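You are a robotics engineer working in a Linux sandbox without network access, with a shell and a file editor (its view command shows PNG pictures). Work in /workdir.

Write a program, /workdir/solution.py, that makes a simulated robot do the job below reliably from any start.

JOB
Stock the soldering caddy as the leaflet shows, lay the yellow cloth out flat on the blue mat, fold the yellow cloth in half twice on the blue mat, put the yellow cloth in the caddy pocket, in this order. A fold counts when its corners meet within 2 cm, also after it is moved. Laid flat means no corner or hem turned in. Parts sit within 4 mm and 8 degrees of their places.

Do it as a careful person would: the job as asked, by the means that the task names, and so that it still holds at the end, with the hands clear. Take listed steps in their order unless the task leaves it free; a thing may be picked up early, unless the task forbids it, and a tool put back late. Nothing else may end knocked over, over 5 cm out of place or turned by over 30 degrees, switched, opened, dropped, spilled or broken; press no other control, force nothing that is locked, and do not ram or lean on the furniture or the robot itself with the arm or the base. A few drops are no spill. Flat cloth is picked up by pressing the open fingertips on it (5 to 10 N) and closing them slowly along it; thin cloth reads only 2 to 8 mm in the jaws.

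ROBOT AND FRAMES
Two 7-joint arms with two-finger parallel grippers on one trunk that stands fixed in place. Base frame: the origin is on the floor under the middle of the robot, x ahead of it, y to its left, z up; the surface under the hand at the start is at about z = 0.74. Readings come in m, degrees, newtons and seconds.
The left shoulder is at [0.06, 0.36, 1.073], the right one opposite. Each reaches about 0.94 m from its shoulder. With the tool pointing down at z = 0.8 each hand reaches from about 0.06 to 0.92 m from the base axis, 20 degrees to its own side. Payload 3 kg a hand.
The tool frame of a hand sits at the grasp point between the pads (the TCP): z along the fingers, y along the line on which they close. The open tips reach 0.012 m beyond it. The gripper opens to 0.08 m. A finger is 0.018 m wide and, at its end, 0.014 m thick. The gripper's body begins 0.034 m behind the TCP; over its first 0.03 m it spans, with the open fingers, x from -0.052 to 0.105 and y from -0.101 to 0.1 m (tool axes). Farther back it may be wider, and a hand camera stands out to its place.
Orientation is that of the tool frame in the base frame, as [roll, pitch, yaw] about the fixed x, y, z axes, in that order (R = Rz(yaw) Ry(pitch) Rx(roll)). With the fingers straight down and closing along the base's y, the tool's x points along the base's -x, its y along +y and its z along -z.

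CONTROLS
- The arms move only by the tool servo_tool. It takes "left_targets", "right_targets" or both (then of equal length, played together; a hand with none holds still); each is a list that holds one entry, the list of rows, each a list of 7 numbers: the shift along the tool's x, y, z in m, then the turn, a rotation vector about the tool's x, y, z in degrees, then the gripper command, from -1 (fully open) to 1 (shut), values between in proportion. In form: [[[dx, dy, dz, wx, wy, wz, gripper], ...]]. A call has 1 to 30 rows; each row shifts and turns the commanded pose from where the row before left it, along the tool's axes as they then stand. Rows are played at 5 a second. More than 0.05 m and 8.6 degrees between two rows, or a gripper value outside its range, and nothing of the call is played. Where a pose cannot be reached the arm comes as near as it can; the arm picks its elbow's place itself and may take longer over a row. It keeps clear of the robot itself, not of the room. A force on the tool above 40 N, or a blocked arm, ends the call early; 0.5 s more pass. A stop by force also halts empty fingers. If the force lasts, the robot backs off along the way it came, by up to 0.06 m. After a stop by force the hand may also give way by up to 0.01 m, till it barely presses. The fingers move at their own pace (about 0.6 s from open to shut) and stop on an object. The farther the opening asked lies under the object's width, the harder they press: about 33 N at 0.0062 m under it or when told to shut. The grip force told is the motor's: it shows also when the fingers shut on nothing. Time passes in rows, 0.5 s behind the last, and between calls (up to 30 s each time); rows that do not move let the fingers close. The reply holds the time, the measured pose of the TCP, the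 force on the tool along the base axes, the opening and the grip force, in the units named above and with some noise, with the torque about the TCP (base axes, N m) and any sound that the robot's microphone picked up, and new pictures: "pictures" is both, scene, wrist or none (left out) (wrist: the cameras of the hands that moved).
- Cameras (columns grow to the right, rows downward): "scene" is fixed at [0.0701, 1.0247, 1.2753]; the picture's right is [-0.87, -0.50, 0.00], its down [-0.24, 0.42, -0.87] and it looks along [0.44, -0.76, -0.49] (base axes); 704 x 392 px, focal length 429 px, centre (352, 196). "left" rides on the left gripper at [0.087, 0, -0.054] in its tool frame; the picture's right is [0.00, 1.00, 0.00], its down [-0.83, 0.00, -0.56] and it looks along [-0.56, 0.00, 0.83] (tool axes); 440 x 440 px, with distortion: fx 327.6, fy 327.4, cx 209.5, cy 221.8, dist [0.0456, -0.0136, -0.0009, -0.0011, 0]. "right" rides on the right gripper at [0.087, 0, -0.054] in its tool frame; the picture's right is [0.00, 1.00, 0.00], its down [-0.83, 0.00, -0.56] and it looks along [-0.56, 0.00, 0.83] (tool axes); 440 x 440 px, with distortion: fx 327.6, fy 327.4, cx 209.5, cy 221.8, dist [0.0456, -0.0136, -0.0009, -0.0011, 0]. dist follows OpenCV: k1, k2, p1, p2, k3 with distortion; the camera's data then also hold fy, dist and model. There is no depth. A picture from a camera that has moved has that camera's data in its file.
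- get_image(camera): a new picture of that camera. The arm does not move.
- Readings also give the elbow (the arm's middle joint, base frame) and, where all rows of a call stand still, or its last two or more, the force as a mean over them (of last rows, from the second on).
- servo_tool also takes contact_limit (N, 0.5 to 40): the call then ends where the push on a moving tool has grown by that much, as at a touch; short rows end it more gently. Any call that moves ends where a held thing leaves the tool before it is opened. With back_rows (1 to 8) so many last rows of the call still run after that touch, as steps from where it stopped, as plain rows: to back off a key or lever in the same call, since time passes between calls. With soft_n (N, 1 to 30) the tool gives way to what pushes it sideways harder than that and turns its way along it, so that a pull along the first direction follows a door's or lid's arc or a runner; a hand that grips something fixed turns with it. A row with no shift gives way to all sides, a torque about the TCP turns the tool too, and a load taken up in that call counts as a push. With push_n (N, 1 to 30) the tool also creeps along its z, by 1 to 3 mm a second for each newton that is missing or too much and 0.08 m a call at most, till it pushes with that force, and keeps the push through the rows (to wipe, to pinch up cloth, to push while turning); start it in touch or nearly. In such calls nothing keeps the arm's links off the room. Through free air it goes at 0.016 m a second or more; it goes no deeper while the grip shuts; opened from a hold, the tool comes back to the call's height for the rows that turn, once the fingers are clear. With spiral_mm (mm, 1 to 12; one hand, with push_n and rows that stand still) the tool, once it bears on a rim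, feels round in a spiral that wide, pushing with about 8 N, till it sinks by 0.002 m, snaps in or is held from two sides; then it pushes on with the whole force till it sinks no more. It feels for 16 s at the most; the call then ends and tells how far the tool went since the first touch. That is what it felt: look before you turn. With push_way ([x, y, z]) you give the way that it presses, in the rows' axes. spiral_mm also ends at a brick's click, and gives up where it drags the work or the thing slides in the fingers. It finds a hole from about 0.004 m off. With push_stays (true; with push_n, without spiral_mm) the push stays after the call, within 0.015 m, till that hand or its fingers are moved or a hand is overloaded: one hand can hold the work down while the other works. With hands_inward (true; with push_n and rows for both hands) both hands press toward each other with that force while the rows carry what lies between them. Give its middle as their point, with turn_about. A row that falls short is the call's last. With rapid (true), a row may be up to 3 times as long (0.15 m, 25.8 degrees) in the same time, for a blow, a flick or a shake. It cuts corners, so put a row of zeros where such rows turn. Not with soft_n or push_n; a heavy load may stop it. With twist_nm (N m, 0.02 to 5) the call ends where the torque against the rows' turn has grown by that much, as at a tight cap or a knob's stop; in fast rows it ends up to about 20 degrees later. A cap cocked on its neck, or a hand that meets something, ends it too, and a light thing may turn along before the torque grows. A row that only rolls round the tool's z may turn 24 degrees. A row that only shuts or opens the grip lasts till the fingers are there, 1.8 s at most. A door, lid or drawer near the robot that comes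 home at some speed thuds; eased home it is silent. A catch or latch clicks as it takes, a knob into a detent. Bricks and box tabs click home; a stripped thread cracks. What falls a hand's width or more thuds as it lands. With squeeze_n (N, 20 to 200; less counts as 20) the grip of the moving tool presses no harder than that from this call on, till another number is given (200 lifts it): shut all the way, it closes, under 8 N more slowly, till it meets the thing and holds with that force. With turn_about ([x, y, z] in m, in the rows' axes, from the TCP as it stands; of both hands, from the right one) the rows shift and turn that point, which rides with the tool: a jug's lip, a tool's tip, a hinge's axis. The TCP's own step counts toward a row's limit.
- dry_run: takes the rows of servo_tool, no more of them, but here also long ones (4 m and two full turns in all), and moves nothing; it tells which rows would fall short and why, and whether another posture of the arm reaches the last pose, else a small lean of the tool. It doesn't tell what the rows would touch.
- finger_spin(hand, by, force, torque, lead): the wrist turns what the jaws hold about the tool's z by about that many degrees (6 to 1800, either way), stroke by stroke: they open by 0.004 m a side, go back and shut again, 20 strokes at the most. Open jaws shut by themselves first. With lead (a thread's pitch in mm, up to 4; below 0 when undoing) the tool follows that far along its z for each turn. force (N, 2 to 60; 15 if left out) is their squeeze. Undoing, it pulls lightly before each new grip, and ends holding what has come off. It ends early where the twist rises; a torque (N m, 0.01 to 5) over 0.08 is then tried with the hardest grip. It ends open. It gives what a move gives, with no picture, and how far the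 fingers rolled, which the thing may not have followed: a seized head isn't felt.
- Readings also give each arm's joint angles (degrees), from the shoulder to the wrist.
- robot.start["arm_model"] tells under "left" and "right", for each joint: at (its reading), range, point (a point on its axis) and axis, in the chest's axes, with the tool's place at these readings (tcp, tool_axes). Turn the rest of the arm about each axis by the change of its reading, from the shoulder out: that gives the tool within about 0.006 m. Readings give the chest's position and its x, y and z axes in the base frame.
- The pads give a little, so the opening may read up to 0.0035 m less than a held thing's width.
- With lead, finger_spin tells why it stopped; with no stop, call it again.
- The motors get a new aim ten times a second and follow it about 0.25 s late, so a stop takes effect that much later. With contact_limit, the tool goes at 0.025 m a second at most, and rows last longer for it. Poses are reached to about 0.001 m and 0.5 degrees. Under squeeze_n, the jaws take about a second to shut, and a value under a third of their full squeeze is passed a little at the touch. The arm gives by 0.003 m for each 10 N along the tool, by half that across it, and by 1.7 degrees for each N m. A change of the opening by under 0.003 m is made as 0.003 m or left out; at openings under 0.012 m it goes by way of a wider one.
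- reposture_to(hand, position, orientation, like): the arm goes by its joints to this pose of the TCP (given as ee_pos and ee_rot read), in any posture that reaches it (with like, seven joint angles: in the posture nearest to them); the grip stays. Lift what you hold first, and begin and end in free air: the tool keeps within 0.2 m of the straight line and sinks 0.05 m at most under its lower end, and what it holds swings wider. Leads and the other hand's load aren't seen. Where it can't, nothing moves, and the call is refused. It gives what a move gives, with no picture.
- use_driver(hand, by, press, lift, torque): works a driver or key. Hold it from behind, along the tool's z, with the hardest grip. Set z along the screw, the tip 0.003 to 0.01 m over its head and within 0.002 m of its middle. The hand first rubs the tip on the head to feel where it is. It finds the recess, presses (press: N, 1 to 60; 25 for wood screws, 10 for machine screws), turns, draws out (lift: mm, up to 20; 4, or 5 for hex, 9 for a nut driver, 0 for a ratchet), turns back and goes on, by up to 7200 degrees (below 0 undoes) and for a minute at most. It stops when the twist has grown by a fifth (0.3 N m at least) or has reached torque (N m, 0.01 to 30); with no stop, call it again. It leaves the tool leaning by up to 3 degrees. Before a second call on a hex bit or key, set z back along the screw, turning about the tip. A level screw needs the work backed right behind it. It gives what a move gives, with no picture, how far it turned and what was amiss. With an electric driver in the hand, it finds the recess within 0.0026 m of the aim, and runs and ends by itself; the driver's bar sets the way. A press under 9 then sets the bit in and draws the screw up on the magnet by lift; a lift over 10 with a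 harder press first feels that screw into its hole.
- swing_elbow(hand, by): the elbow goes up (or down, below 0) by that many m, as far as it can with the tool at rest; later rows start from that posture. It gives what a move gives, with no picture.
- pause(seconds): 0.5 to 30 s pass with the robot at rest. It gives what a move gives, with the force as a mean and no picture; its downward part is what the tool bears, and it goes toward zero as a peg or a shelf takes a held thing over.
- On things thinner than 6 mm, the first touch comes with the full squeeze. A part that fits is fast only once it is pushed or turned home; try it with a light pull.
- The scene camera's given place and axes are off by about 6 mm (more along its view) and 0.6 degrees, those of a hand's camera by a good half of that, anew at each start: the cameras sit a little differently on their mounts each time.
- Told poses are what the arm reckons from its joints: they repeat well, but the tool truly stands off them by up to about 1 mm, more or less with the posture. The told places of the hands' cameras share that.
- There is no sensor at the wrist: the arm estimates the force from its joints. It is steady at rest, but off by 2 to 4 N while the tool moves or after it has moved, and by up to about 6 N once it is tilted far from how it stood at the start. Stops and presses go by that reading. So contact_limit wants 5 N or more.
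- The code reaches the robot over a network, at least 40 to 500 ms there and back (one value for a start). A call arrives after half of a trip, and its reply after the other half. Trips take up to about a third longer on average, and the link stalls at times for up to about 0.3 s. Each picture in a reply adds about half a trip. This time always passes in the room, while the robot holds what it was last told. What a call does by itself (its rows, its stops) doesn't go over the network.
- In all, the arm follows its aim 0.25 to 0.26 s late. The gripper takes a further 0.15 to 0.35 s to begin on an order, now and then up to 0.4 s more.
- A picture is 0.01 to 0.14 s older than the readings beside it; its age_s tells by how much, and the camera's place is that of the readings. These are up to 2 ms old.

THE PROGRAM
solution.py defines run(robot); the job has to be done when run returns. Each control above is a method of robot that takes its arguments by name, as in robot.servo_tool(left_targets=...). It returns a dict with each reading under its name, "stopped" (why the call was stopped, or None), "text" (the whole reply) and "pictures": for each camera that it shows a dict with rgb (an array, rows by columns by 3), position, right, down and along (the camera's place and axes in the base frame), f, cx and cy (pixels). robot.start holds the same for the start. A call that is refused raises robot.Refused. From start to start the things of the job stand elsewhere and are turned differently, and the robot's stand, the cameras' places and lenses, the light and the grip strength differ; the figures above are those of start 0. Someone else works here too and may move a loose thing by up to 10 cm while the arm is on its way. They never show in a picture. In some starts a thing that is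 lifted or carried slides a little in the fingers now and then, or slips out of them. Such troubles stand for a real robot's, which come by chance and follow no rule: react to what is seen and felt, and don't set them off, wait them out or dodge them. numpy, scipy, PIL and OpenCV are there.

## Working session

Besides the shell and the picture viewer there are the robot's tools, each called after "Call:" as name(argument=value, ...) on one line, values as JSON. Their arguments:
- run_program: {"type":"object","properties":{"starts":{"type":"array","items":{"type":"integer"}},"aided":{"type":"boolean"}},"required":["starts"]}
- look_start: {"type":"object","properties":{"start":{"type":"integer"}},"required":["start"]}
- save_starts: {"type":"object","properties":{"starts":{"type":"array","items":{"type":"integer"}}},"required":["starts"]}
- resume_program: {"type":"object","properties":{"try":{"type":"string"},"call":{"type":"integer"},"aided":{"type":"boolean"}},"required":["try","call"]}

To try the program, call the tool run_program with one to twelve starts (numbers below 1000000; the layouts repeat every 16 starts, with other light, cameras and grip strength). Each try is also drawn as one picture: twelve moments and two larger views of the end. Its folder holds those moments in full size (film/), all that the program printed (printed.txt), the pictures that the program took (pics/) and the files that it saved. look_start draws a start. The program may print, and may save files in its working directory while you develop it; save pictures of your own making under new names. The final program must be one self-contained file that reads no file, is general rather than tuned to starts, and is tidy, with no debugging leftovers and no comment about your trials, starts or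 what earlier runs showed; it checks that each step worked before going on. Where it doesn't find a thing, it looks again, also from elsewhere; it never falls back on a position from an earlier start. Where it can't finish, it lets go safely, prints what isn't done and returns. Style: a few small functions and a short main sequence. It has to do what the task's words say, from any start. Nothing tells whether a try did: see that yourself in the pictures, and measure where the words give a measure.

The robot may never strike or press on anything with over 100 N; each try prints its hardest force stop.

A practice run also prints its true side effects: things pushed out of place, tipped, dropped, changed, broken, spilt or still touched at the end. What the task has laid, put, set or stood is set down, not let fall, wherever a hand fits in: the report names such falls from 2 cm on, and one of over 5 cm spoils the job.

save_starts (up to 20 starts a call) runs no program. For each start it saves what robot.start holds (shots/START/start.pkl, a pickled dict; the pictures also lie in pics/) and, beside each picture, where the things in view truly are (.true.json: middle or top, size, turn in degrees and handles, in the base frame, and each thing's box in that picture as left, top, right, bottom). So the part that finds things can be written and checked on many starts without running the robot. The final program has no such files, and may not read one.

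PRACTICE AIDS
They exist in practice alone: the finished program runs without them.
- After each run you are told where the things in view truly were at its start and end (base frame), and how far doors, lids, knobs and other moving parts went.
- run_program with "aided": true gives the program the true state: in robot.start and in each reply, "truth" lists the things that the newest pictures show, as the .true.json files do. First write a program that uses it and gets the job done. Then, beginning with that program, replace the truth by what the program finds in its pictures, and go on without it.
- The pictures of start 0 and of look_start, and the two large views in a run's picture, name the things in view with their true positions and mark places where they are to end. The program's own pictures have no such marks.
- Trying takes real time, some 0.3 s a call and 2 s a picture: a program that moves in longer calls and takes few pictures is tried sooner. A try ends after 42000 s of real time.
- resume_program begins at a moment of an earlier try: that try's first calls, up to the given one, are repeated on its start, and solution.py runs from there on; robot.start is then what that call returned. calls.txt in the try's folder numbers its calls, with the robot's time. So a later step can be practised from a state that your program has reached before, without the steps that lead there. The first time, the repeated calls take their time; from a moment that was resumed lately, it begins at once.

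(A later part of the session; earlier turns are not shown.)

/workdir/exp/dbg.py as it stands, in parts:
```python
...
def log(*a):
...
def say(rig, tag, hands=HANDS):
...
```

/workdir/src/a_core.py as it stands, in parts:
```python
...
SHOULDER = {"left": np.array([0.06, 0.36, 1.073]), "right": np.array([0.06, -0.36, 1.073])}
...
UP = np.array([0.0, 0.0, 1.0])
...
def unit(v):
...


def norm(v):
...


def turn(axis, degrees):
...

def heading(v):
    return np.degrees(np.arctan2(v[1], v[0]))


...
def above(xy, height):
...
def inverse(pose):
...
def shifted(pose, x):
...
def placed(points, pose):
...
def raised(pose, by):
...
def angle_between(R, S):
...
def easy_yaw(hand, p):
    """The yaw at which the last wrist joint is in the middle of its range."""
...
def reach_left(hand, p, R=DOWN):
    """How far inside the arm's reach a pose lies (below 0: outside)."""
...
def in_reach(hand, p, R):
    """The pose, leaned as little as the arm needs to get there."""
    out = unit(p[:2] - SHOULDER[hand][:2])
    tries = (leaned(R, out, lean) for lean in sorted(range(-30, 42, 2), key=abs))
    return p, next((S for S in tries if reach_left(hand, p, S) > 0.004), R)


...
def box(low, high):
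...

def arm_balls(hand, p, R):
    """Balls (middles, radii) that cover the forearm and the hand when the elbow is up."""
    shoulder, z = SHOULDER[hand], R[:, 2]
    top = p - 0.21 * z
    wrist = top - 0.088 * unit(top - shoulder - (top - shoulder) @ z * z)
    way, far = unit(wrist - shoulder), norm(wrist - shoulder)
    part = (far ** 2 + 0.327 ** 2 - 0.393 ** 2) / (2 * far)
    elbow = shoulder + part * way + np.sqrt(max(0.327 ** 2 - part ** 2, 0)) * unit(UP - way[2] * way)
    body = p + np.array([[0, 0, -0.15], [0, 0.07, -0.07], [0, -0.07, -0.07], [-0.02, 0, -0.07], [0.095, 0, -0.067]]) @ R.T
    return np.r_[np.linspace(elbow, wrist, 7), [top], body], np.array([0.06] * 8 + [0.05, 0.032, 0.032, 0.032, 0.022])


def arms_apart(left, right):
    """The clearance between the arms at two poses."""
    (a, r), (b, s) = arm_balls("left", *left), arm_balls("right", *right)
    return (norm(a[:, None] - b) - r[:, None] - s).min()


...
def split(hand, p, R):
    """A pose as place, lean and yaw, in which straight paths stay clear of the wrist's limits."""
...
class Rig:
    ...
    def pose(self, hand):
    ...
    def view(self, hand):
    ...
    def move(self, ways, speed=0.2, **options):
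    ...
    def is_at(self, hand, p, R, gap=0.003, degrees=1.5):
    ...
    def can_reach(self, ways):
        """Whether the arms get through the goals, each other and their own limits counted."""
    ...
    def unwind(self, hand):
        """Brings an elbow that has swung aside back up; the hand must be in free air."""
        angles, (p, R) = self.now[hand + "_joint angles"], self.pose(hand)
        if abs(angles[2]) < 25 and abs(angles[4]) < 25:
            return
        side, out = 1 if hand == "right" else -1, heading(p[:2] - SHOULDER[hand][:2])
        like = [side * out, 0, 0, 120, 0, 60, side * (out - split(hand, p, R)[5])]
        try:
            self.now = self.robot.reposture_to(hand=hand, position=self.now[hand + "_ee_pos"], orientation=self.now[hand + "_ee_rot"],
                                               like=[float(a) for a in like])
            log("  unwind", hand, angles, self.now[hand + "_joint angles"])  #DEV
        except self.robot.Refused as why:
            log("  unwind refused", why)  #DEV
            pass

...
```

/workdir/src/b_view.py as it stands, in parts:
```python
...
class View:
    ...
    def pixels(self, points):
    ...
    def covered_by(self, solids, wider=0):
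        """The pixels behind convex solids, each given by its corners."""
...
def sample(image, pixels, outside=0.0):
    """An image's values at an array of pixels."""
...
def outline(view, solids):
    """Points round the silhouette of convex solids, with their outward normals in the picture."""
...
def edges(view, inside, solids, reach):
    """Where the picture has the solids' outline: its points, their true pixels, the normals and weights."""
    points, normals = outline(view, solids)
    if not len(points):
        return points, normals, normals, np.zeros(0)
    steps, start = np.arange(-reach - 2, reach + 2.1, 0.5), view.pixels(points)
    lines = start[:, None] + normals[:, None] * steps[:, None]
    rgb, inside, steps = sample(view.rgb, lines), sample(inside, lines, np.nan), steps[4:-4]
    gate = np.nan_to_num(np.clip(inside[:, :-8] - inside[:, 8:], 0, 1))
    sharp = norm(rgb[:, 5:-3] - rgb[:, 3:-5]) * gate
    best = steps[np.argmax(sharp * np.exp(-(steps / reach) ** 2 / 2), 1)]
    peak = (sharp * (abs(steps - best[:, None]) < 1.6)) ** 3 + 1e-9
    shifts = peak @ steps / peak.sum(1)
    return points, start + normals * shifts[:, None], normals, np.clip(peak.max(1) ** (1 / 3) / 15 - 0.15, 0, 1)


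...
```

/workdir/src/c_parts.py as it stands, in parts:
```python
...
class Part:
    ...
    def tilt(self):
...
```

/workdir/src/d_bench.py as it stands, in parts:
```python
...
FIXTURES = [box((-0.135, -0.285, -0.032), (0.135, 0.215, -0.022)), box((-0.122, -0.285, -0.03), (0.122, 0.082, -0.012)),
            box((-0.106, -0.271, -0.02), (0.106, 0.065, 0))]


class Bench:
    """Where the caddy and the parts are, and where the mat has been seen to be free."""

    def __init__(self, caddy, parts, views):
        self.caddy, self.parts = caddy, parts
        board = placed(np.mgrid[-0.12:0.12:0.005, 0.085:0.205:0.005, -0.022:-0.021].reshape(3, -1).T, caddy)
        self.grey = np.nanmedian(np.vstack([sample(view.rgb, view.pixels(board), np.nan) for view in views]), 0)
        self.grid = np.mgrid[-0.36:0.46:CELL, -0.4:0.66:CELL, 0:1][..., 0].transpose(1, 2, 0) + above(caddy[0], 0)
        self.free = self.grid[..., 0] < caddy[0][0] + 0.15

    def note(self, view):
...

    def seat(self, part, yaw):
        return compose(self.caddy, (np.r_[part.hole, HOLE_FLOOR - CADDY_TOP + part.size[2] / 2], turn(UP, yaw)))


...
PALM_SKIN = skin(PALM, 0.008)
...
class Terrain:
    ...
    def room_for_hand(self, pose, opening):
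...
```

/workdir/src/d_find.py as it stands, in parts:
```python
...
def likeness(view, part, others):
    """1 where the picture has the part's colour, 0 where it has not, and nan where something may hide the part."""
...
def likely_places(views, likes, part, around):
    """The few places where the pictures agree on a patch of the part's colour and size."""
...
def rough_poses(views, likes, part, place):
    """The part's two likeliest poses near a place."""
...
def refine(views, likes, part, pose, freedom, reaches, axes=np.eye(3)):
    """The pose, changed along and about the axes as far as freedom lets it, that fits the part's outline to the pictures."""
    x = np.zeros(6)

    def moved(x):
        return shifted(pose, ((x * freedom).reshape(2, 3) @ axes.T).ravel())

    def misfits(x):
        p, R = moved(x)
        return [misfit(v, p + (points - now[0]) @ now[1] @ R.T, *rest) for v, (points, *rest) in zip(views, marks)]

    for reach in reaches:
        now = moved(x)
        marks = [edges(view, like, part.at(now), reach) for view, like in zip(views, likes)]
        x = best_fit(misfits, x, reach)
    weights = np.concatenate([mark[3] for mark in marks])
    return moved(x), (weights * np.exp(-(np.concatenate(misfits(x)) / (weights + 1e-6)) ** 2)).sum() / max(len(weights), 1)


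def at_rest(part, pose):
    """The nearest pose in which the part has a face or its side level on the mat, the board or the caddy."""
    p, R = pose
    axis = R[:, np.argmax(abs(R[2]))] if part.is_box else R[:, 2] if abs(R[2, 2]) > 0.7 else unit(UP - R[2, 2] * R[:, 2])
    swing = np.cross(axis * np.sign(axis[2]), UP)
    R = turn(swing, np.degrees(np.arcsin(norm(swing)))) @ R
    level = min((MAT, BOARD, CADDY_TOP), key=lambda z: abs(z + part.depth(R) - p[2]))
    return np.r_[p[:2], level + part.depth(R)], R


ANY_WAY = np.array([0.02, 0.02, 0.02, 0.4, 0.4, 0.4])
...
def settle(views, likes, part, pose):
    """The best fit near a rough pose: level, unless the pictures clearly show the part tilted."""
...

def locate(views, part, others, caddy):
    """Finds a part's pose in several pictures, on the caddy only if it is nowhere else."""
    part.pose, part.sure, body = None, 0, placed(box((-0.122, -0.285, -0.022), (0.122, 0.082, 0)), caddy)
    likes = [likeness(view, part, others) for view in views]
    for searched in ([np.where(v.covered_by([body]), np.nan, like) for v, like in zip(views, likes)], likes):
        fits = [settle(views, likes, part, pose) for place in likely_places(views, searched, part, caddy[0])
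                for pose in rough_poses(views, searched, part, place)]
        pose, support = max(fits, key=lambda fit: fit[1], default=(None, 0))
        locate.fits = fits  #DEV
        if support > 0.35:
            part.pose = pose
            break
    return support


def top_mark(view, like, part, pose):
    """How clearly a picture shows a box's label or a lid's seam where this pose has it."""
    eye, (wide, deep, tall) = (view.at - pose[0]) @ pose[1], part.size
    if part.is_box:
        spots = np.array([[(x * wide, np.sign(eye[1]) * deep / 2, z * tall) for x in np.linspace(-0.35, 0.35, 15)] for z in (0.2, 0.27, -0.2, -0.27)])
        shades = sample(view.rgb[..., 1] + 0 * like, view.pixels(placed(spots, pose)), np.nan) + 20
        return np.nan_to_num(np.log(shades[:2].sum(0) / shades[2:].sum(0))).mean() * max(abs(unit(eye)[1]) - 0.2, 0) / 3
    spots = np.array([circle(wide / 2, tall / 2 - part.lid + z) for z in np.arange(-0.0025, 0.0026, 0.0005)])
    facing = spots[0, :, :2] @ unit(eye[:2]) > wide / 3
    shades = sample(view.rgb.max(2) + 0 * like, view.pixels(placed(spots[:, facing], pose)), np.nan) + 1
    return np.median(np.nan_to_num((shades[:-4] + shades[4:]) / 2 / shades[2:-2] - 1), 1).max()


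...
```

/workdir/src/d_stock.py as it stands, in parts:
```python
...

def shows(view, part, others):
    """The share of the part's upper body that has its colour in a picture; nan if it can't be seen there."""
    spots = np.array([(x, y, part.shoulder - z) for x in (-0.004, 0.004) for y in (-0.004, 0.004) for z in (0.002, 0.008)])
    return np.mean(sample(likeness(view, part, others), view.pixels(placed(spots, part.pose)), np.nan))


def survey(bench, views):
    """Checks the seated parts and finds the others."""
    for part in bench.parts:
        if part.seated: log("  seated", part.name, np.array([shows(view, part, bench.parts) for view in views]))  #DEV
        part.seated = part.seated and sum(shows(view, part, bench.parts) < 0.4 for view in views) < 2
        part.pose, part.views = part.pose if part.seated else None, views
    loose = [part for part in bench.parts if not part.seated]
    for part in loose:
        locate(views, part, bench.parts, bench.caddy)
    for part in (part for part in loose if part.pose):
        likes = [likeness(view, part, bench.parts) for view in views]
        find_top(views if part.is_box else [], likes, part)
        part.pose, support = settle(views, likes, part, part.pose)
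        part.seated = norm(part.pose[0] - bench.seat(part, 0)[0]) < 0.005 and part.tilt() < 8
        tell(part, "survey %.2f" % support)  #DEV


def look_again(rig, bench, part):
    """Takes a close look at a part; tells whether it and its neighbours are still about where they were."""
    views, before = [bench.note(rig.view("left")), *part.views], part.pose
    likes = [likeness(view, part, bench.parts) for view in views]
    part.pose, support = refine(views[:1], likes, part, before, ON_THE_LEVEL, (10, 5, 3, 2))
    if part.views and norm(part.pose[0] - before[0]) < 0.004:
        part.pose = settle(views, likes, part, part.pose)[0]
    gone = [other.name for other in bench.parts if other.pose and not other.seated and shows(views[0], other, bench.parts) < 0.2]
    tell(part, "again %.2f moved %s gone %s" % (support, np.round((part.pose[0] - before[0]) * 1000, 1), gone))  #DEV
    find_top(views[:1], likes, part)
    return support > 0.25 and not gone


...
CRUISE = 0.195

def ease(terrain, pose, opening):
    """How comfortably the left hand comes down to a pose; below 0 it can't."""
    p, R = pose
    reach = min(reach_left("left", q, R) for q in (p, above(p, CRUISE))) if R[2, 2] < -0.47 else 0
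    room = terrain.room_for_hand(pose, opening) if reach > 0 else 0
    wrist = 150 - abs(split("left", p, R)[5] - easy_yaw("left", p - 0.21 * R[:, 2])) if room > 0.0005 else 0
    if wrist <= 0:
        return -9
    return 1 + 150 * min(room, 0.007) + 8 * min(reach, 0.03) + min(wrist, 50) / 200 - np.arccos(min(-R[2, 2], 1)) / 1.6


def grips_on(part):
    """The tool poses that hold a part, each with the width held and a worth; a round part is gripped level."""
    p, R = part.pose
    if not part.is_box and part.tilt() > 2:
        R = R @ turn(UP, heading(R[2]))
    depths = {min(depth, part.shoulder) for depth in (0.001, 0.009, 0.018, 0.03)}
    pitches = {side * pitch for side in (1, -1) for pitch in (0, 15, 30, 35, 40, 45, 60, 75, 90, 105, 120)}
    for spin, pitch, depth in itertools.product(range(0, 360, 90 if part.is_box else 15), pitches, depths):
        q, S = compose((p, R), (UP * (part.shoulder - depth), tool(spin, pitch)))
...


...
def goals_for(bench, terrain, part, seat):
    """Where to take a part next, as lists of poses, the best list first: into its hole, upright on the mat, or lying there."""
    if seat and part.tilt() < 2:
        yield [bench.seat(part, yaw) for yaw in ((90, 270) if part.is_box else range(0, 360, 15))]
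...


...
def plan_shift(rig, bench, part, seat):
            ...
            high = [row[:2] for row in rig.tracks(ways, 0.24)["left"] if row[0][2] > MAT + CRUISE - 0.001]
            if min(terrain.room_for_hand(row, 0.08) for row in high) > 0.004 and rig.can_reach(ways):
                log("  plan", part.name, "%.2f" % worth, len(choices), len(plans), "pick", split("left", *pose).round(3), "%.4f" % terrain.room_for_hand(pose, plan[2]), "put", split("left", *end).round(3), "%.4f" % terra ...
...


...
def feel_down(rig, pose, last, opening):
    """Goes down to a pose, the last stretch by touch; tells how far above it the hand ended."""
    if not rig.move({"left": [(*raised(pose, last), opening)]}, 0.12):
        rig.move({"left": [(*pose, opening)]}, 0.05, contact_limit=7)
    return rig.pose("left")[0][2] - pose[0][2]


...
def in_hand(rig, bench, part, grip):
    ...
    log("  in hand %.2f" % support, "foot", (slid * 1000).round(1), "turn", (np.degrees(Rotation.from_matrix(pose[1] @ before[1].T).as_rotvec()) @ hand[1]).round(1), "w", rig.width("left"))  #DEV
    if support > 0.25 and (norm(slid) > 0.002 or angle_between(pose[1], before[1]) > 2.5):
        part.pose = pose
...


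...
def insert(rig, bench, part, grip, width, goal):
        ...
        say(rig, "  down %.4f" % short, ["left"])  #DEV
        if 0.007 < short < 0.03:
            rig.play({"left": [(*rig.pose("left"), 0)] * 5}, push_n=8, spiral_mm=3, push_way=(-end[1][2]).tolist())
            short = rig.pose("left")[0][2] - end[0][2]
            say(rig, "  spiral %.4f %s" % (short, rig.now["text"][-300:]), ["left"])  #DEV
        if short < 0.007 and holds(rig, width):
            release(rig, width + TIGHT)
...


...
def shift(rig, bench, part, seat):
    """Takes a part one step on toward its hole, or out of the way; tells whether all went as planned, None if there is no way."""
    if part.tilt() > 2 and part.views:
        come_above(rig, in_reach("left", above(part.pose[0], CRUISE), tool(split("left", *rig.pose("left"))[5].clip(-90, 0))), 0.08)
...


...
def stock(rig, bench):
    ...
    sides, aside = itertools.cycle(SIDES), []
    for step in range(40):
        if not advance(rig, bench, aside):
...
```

View /workdir/v/m.png

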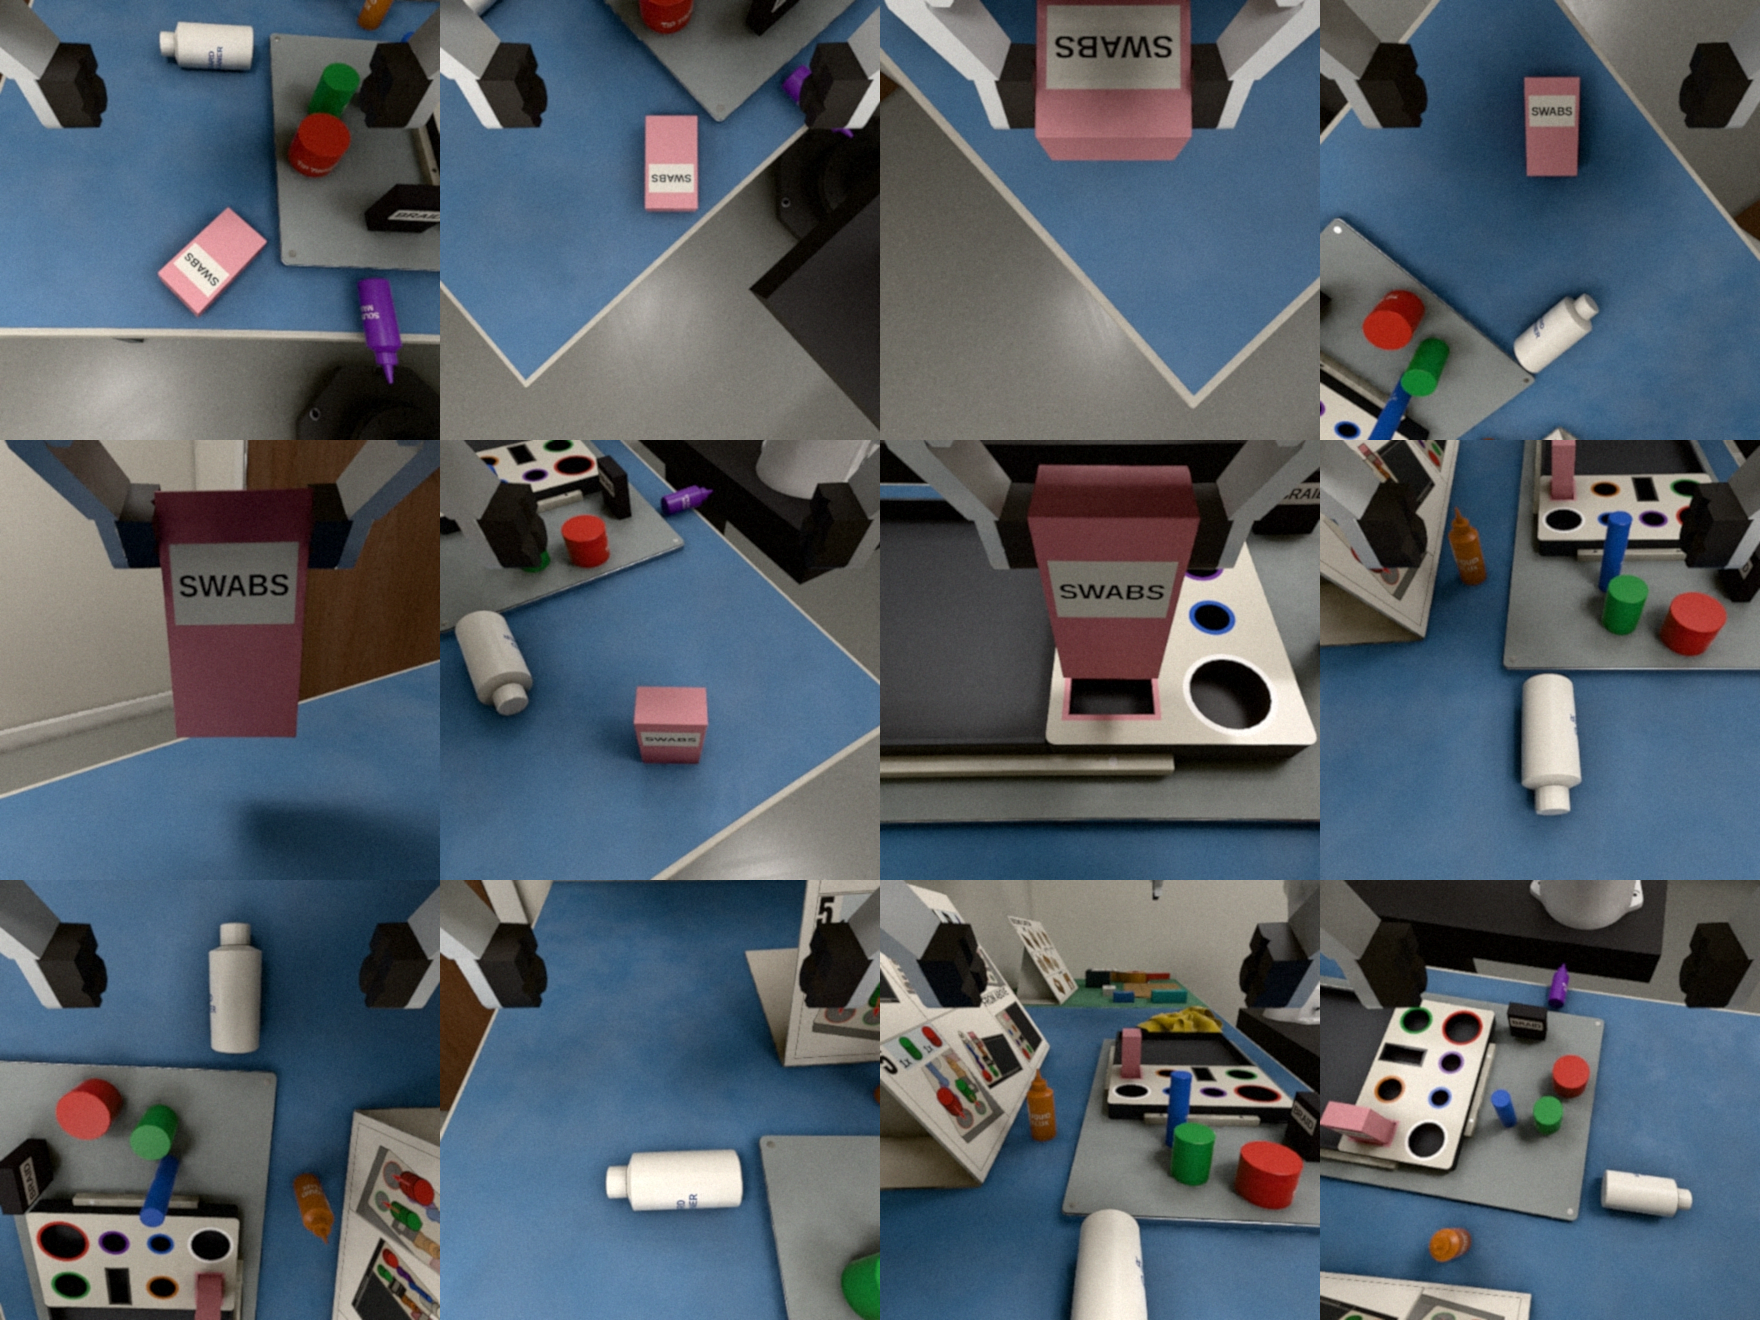

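```bash
cd /workdir && python3 - <<'EOF'
s=open('src/a_core.py').read()
s=s.replace('''def heading(v):''','''def swing(a, b):
    """The least turn that takes one unit vector to another."""
    return turn(np.cross(a, b), np.degrees(np.arctan2(norm(np.cross(a, b)), a @ b)))


def heading(v):''')
s=s.replace("sorted(range(-30, 42, 2), key=abs)","sorted(range(-40, 42, 2), key=abs)")
old=s[s.index('def arm_balls'):s.index('def arms_apart')]
new='''def forearm(hand, p, R):
    """Where the elbow and the wrist are when the elbow is up."""
    shoulder, z = SHOULDER[hand], R[:, 2]
    top = p - 0.21 * z
    wrist = top - 0.088 * unit(top - shoulder - (top - shoulder) @ z * z)
    way, far = unit(wrist - shoulder), norm(wrist - shoulder)
    part = (far ** 2 + 0.327 ** 2 - 0.393 ** 2) / (2 * far)
    return shoulder + part * way + np.sqrt(max(0.327 ** 2 - part ** 2, 0)) * unit(UP - way[2] * way), wrist


def wrist_bend(hand, p, R):
    """The angle between forearm and tool; the wrist flails where it is small."""
    elbow, wrist = forearm(hand, p, R)
    return np.degrees(np.arccos(unit(wrist - elbow) @ R[:, 2]))


def arm_balls(hand, p, R):
    """Balls (middles, radii) that cover the forearm and the hand."""
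    body = np.array([[0, 0, -0.21], [0, 0, -0.15], [0, 0.07, -0.07], [0, -0.07, -0.07], [-0.02, 0, -0.07], [0.095, 0, -0.067]])
    return np.r_[np.linspace(*forearm(hand, p, R), 7), placed(body, (p, R))], np.array([0.06] * 8 + [0.05, 0.032, 0.032, 0.032, 0.022])


'''
s=s.replace(old,new)
s=s.replace("if abs(angles[2]) < 25 and abs(angles[4]) < 25:","if abs(angles[2]) < 25 and (abs(angles[4]) < 25 or R[2, 2] > -0.95):")
open('src/a_core.py','w').write(s)

s=open('src/b_view.py').read()
s=s.replace('''    points, normals = outline(view, solids)
    if not len(points):
''','''    points, normals = outline(view, solids)
    if len(points):
        seen = ~np.isnan(sample(inside, view.pixels(points), np.nan))
        points, normals = points[seen], normals[seen]
    if not len(points):
''')
open('src/b_view.py','w').write(s)

s=open('src/d_find.py').read()
s=s.replace('''        return shifted(pose, ((x * freedom).reshape(2, 3) @ axes.T).ravel())
''','''        p, R = shifted(pose, ((x * freedom).reshape(2, 3) @ axes.T).ravel())
        return p, R if part.is_box else swing(pose[1][:, 2], R[:, 2]) @ pose[1]
''')
s=s.replace("/ max(len(weights), 1)","/ max(len(weights), 30 * len(views))")
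s=s.replace('''    swing = np.cross(axis * np.sign(axis[2]), UP)
    R = turn(swing, np.degrees(np.arcsin(norm(swing)))) @ R
''','''    R = swing(axis * np.sign(axis[2]), UP) @ R
''')
s=s.replace("if support > 0.35:","if support > 0.28:")
open('src/d_find.py','w').write(s)

s=open('src/d_bench.py').read()
s=s.replace('''    def seat(self, part, yaw):''','''    def under_shelf(self, pose):
        """Whether the hand keeps clear of the wall shelf behind the board."""
        return not (placed(placed(PALM_SKIN, pose), inverse(self.caddy)) > SHELF).all(1).any()

    def seat(self, part, yaw):''')
s=s.replace('''

class Bench:''','''SHELF = np.array([0.245, 0.11, 0.28])


class Bench:''').replace("0.065, 0))]\n\nSHELF","0.065, 0))]\nSHELF")
open('src/d_bench.py','w').write(s)

s=open('src/d_stock.py').read()
old=s[s.index('def ease('):s.index('def grips_on')]
new='''def ease(terrain, pose, opening):
    """How comfortably the left hand comes down to a pose; below 0 it can't."""
    (p, R), high = pose, (above(pose[0], CRUISE), pose[1])
    reach = min(reach_left("left", *pose), reach_left("left", *high)) if R[2, 2] < -0.47 else 0
    room = terrain.room_for_hand(pose, opening) if reach > 0 else 0
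    if room < 0.0005 or not terrain.bench.under_shelf(high):
        return -9
    wrist = min(150 - abs(split("left", p, R)[5] - easy_yaw("left", p - 0.21 * R[:, 2])), 2 * (wrist_bend("left", *high) - 20))
    return -9 if wrist < 0 else 1 + 150 * min(room, 0.007) + 8 * min(reach, 0.03) + min(wrist, 50) / 200 - np.arccos(min(-R[2, 2], 1)) / 1.6


'''
s=s.replace(old,new)
s=s.replace('''            if min(terrain.room_for_hand(row, 0.08) for row in high) > 0.004 and rig.can_reach(ways):''','''            if all(terrain.room_for_hand(row, 0.08) > 0.004 and bench.under_shelf(row) for row in high) and rig.can_reach(ways):''')
s=s.replace("if seat and part.tilt() < 2:","if seat and part.tilt() < 6:").replace("if part.tilt() > 2 and part.views:","if part.tilt() > 6 and part.views:")
s=s.replace("(norm(slid) > 0.002 or angle_between(pose[1], before[1]) > 2.5)","(norm(slid) > 0.0045 or angle_between(pose[1], before[1]) > 3.5)")
s=s.replace("if 0.007 < short < 0.03:","if 0.005 < short < 0.035:").replace("spiral_mm=3","spiral_mm=4").replace("if short < 0.007 and holds","if short < 0.015 and holds")
s=s.replace('''say(rig, "  spiral %.4f %s" % (short, rig.now["text"][-300:]), ["left"])''','''say(rig, "  spiral %.4f" % short, ["left"])''')
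s=s.replace('''    if not rig.move({"left": [(*raised(pose, last), opening)]}, 0.12):
        rig.move({"left": [(*pose, opening)]}, 0.05, contact_limit=7)
''','''    stopped = rig.move({"left": [(*raised(pose, last), opening)]}, 0.12)
    for attempt in range(3):
        if not (stopped or rig.is_at("left", *pose, 0.0035)):
            stopped = rig.move({"left": [(*pose, opening)]}, 0.05, contact_limit=7)
''')
old=s[s.index('def shows('):s.index('    loose = [part for part in bench.parts if not part.seated]\n    for part in loose:')]
new='''def shows(view, part, others):
    """The share of the part's upper body that has its colour in a picture; nan if it can't be seen there."""
    spots = np.array([(x, y, part.shoulder - z) for x in (-0.004, 0.004) for y in (-0.004, 0.004) for z in (0.002, 0.008)])
    return np.mean(sample(likeness(view, part, others), view.pixels(placed(spots, part.pose)), np.nan))


def survey(bench, views):
    """Checks the seated parts and finds the others."""
    for part in bench.parts:
        if part.seated:  #DEV
            q, sup = refine(views, [likeness(v, part, bench.parts) for v in views], part, part.pose, ANY_WAY, (6, 4, 3, 2))  #DEV
            log("  seated", part.name, np.array([shows(view, part, bench.parts) for view in views]).round(1), "%.2f" % sup, ((q[0] - part.pose[0]) * 1000).round(1), "%.1f" % angle_between(q[1], part.pose[1]))  #DEV
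        part.seated = part.seated and sum(shows(view, part, bench.parts) < 0.4 for view in views) < 2
        part.pose, part.views = part.pose if part.seated else None, views
'''
s=s.replace(old,new)
s=s.replace('''    return support > 0.25 and not gone''','''    return not gone and (support > 0.2 or np.isnan(shows(views[0], part, bench.parts)))''')
open('src/d_stock.py','w').write(s)
EOF
./build.sh src/a_core.py src/b_view.py exp/dbg.py src/c_parts.py src/d_find.py src/d_bench.py src/d_stock.py exp/e20.py; (python3 t_plan2.py 400 401 402 403 404 405 > /tmp/a.txt &  python3 t_plan2.py 406 407 408 409 410 412 > /tmp/b.txt; wait); cat /tmp/a.txt /tmp/b.txt | grep -E '^4'; python3 t_find.py 400 404 408 | cut -c1-250
```

```text
1091 solution.py
400 swab! clea! flux! sold! brai! mask_ mask^ mask! tinn! past! 22s
401 swab! clea! flux! sold! brai_ brai^ brai! mask! tinn^ tinn! past! 19s
402 swab^ swab! clea! flux! sold! brai_ brai^ brai! mask! tinn! past! 20s
403 swab! clea! flux_ flux^ flux! sold! brai! mask! tinn^ tinn! past^ past! 34s
404 swab^ swab! clea^ clea! flux! sold^ sold! (brai) mask^* brai^ brai! mask! tinn^ tinn! past! 27s
405 swab^ swab! clea! flux! sold! brai! mask! tinn^ tinn! past! 16s
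406 swab! clea_ clea^ clea! flux! sold! brai! mask! tinn! past^ past! 25s
407 swab! clea! flux! sold! brai! mask_ mask^ mask! tinn! past! 17s
408 swab! clea! flux! sold! brai_T brai^ brai! mask_ mask^ mask! tinn! past! 24s
409 swab! clea^ clea! flux! sold! brai_ brai^ brai! mask_ mask^ mask! tinn! past! 27s
410 swab! clea! flux_ flux^ flux! sold^ sold! brai! mask_ mask^ mask! tinn^ tinn! past! 31s
412 flux_* swab^ swab! clea! flux^ flux! sold! brai! mask_ mask^ mask! tinn^ tinn! past! 25s
400 |swab 0.79/0.2 0.3 0 |clea 0.73/0.3 0.1 0 |flux 0.68/0.0 0.6 0 |sold 0.72/0.0 0.3 0 |brai 0.58/0.3 0.7 0 |mask 0.75/0.0 0.9 -0 |tinn 0.66/0.0 0.6 0 |past 0.85/0.0 0.3 0 8s
404 |swab 0.77/0.0 0.2 -0 |clea 0.59/0.3 1.1 0 |flux 0.74/0.0 0.6 0 |sold 0.76/0.0 0.8 0 |brai 0.56/0.3 1.0 -0 |mask 0.74/0.0 0.6 0 |tinn 0.70/0.0 0.7 -3 |past 0.86/0.0 0.2 0 7s
408 |swab 0.72/0.1 0.2 0 |clea 0.74/0.3 0.1 0 |flux 0.73/0.0 0.5 0 |sold 0.85/0.0 0.4 0 |brai 0.45/0.3 0.3 0 |mask 0.76/0.0 0.2 0 |tinn 0.63/0.0 0.6 0 |past 0.83/0.0 0.3 0 6s
```

```bash
cd /workdir && python3 - <<'EOF'
s=open('src/d_find.py').read()
old=s[s.index('def locate('):s.index('def top_mark')]
new='''def locate(views, part, others, caddy):
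    """Finds a part's pose in several pictures, on the caddy only if it is nowhere else."""
    part.pose, part.sure, body = None, 0, placed(box((-0.122, -0.285, -0.022), (0.122, 0.082, 0)), caddy)
    likes, fits = [likeness(view, part, others) for view in views], [(None, 0.25)]
    for searched in ([np.where(v.covered_by([body]), np.nan, like) for v, like in zip(views, likes)], likes):
        fits += [settle(views, likes, part, pose) for place in likely_places(views, searched, part, caddy[0])
                 for pose in rough_poses(views, searched, part, place)]
        pose, support = max(fits, key=lambda fit: fit[1])
        if support > 0.4:
            break
    locate.fits = fits[1:]  #DEV
    part.pose = pose
    return support  #DEV


'''
s=s.replace(old,new)
open('src/d_find.py','w').write(s)
s=open('src/d_stock.py').read()
s=s.replace("for step in range(40):","for step in range(32):")
open('src/d_stock.py','w').write(s)
EOF
./build.sh src/a_core.py src/b_view.py exp/dbg.py src/c_parts.py src/d_find.py src/d_bench.py src/d_stock.py exp/e20.py; python3 t_find.py 408 401| cut -c1-250
```

```text
1091 solution.py
401 |swab 0.74/0.0 1.0 0 |clea 0.69/0.1 0.3 0 |flux 0.79/0.0 0.6 0 |sold 0.65/0.0 0.4 0 |brai 0.54/0.2 0.7 -0 |mask 0.74/0.0 0.7 0 |tinn 0.69/0.0 1.4 -3 |past 0.81/0.0 0.6 0 7s
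408 |swab 0.72/0.1 0.2 0 |clea 0.74/0.3 0.1 0 |flux 0.73/0.0 0.5 0 |sold 0.85/0.0 0.4 0 |brai 0.45/0.3 0.3 0 |mask 0.76/0.0 0.2 0 |tinn 0.63/0.0 0.6 0 |past 0.83/0.0 0.3 0 7s
```

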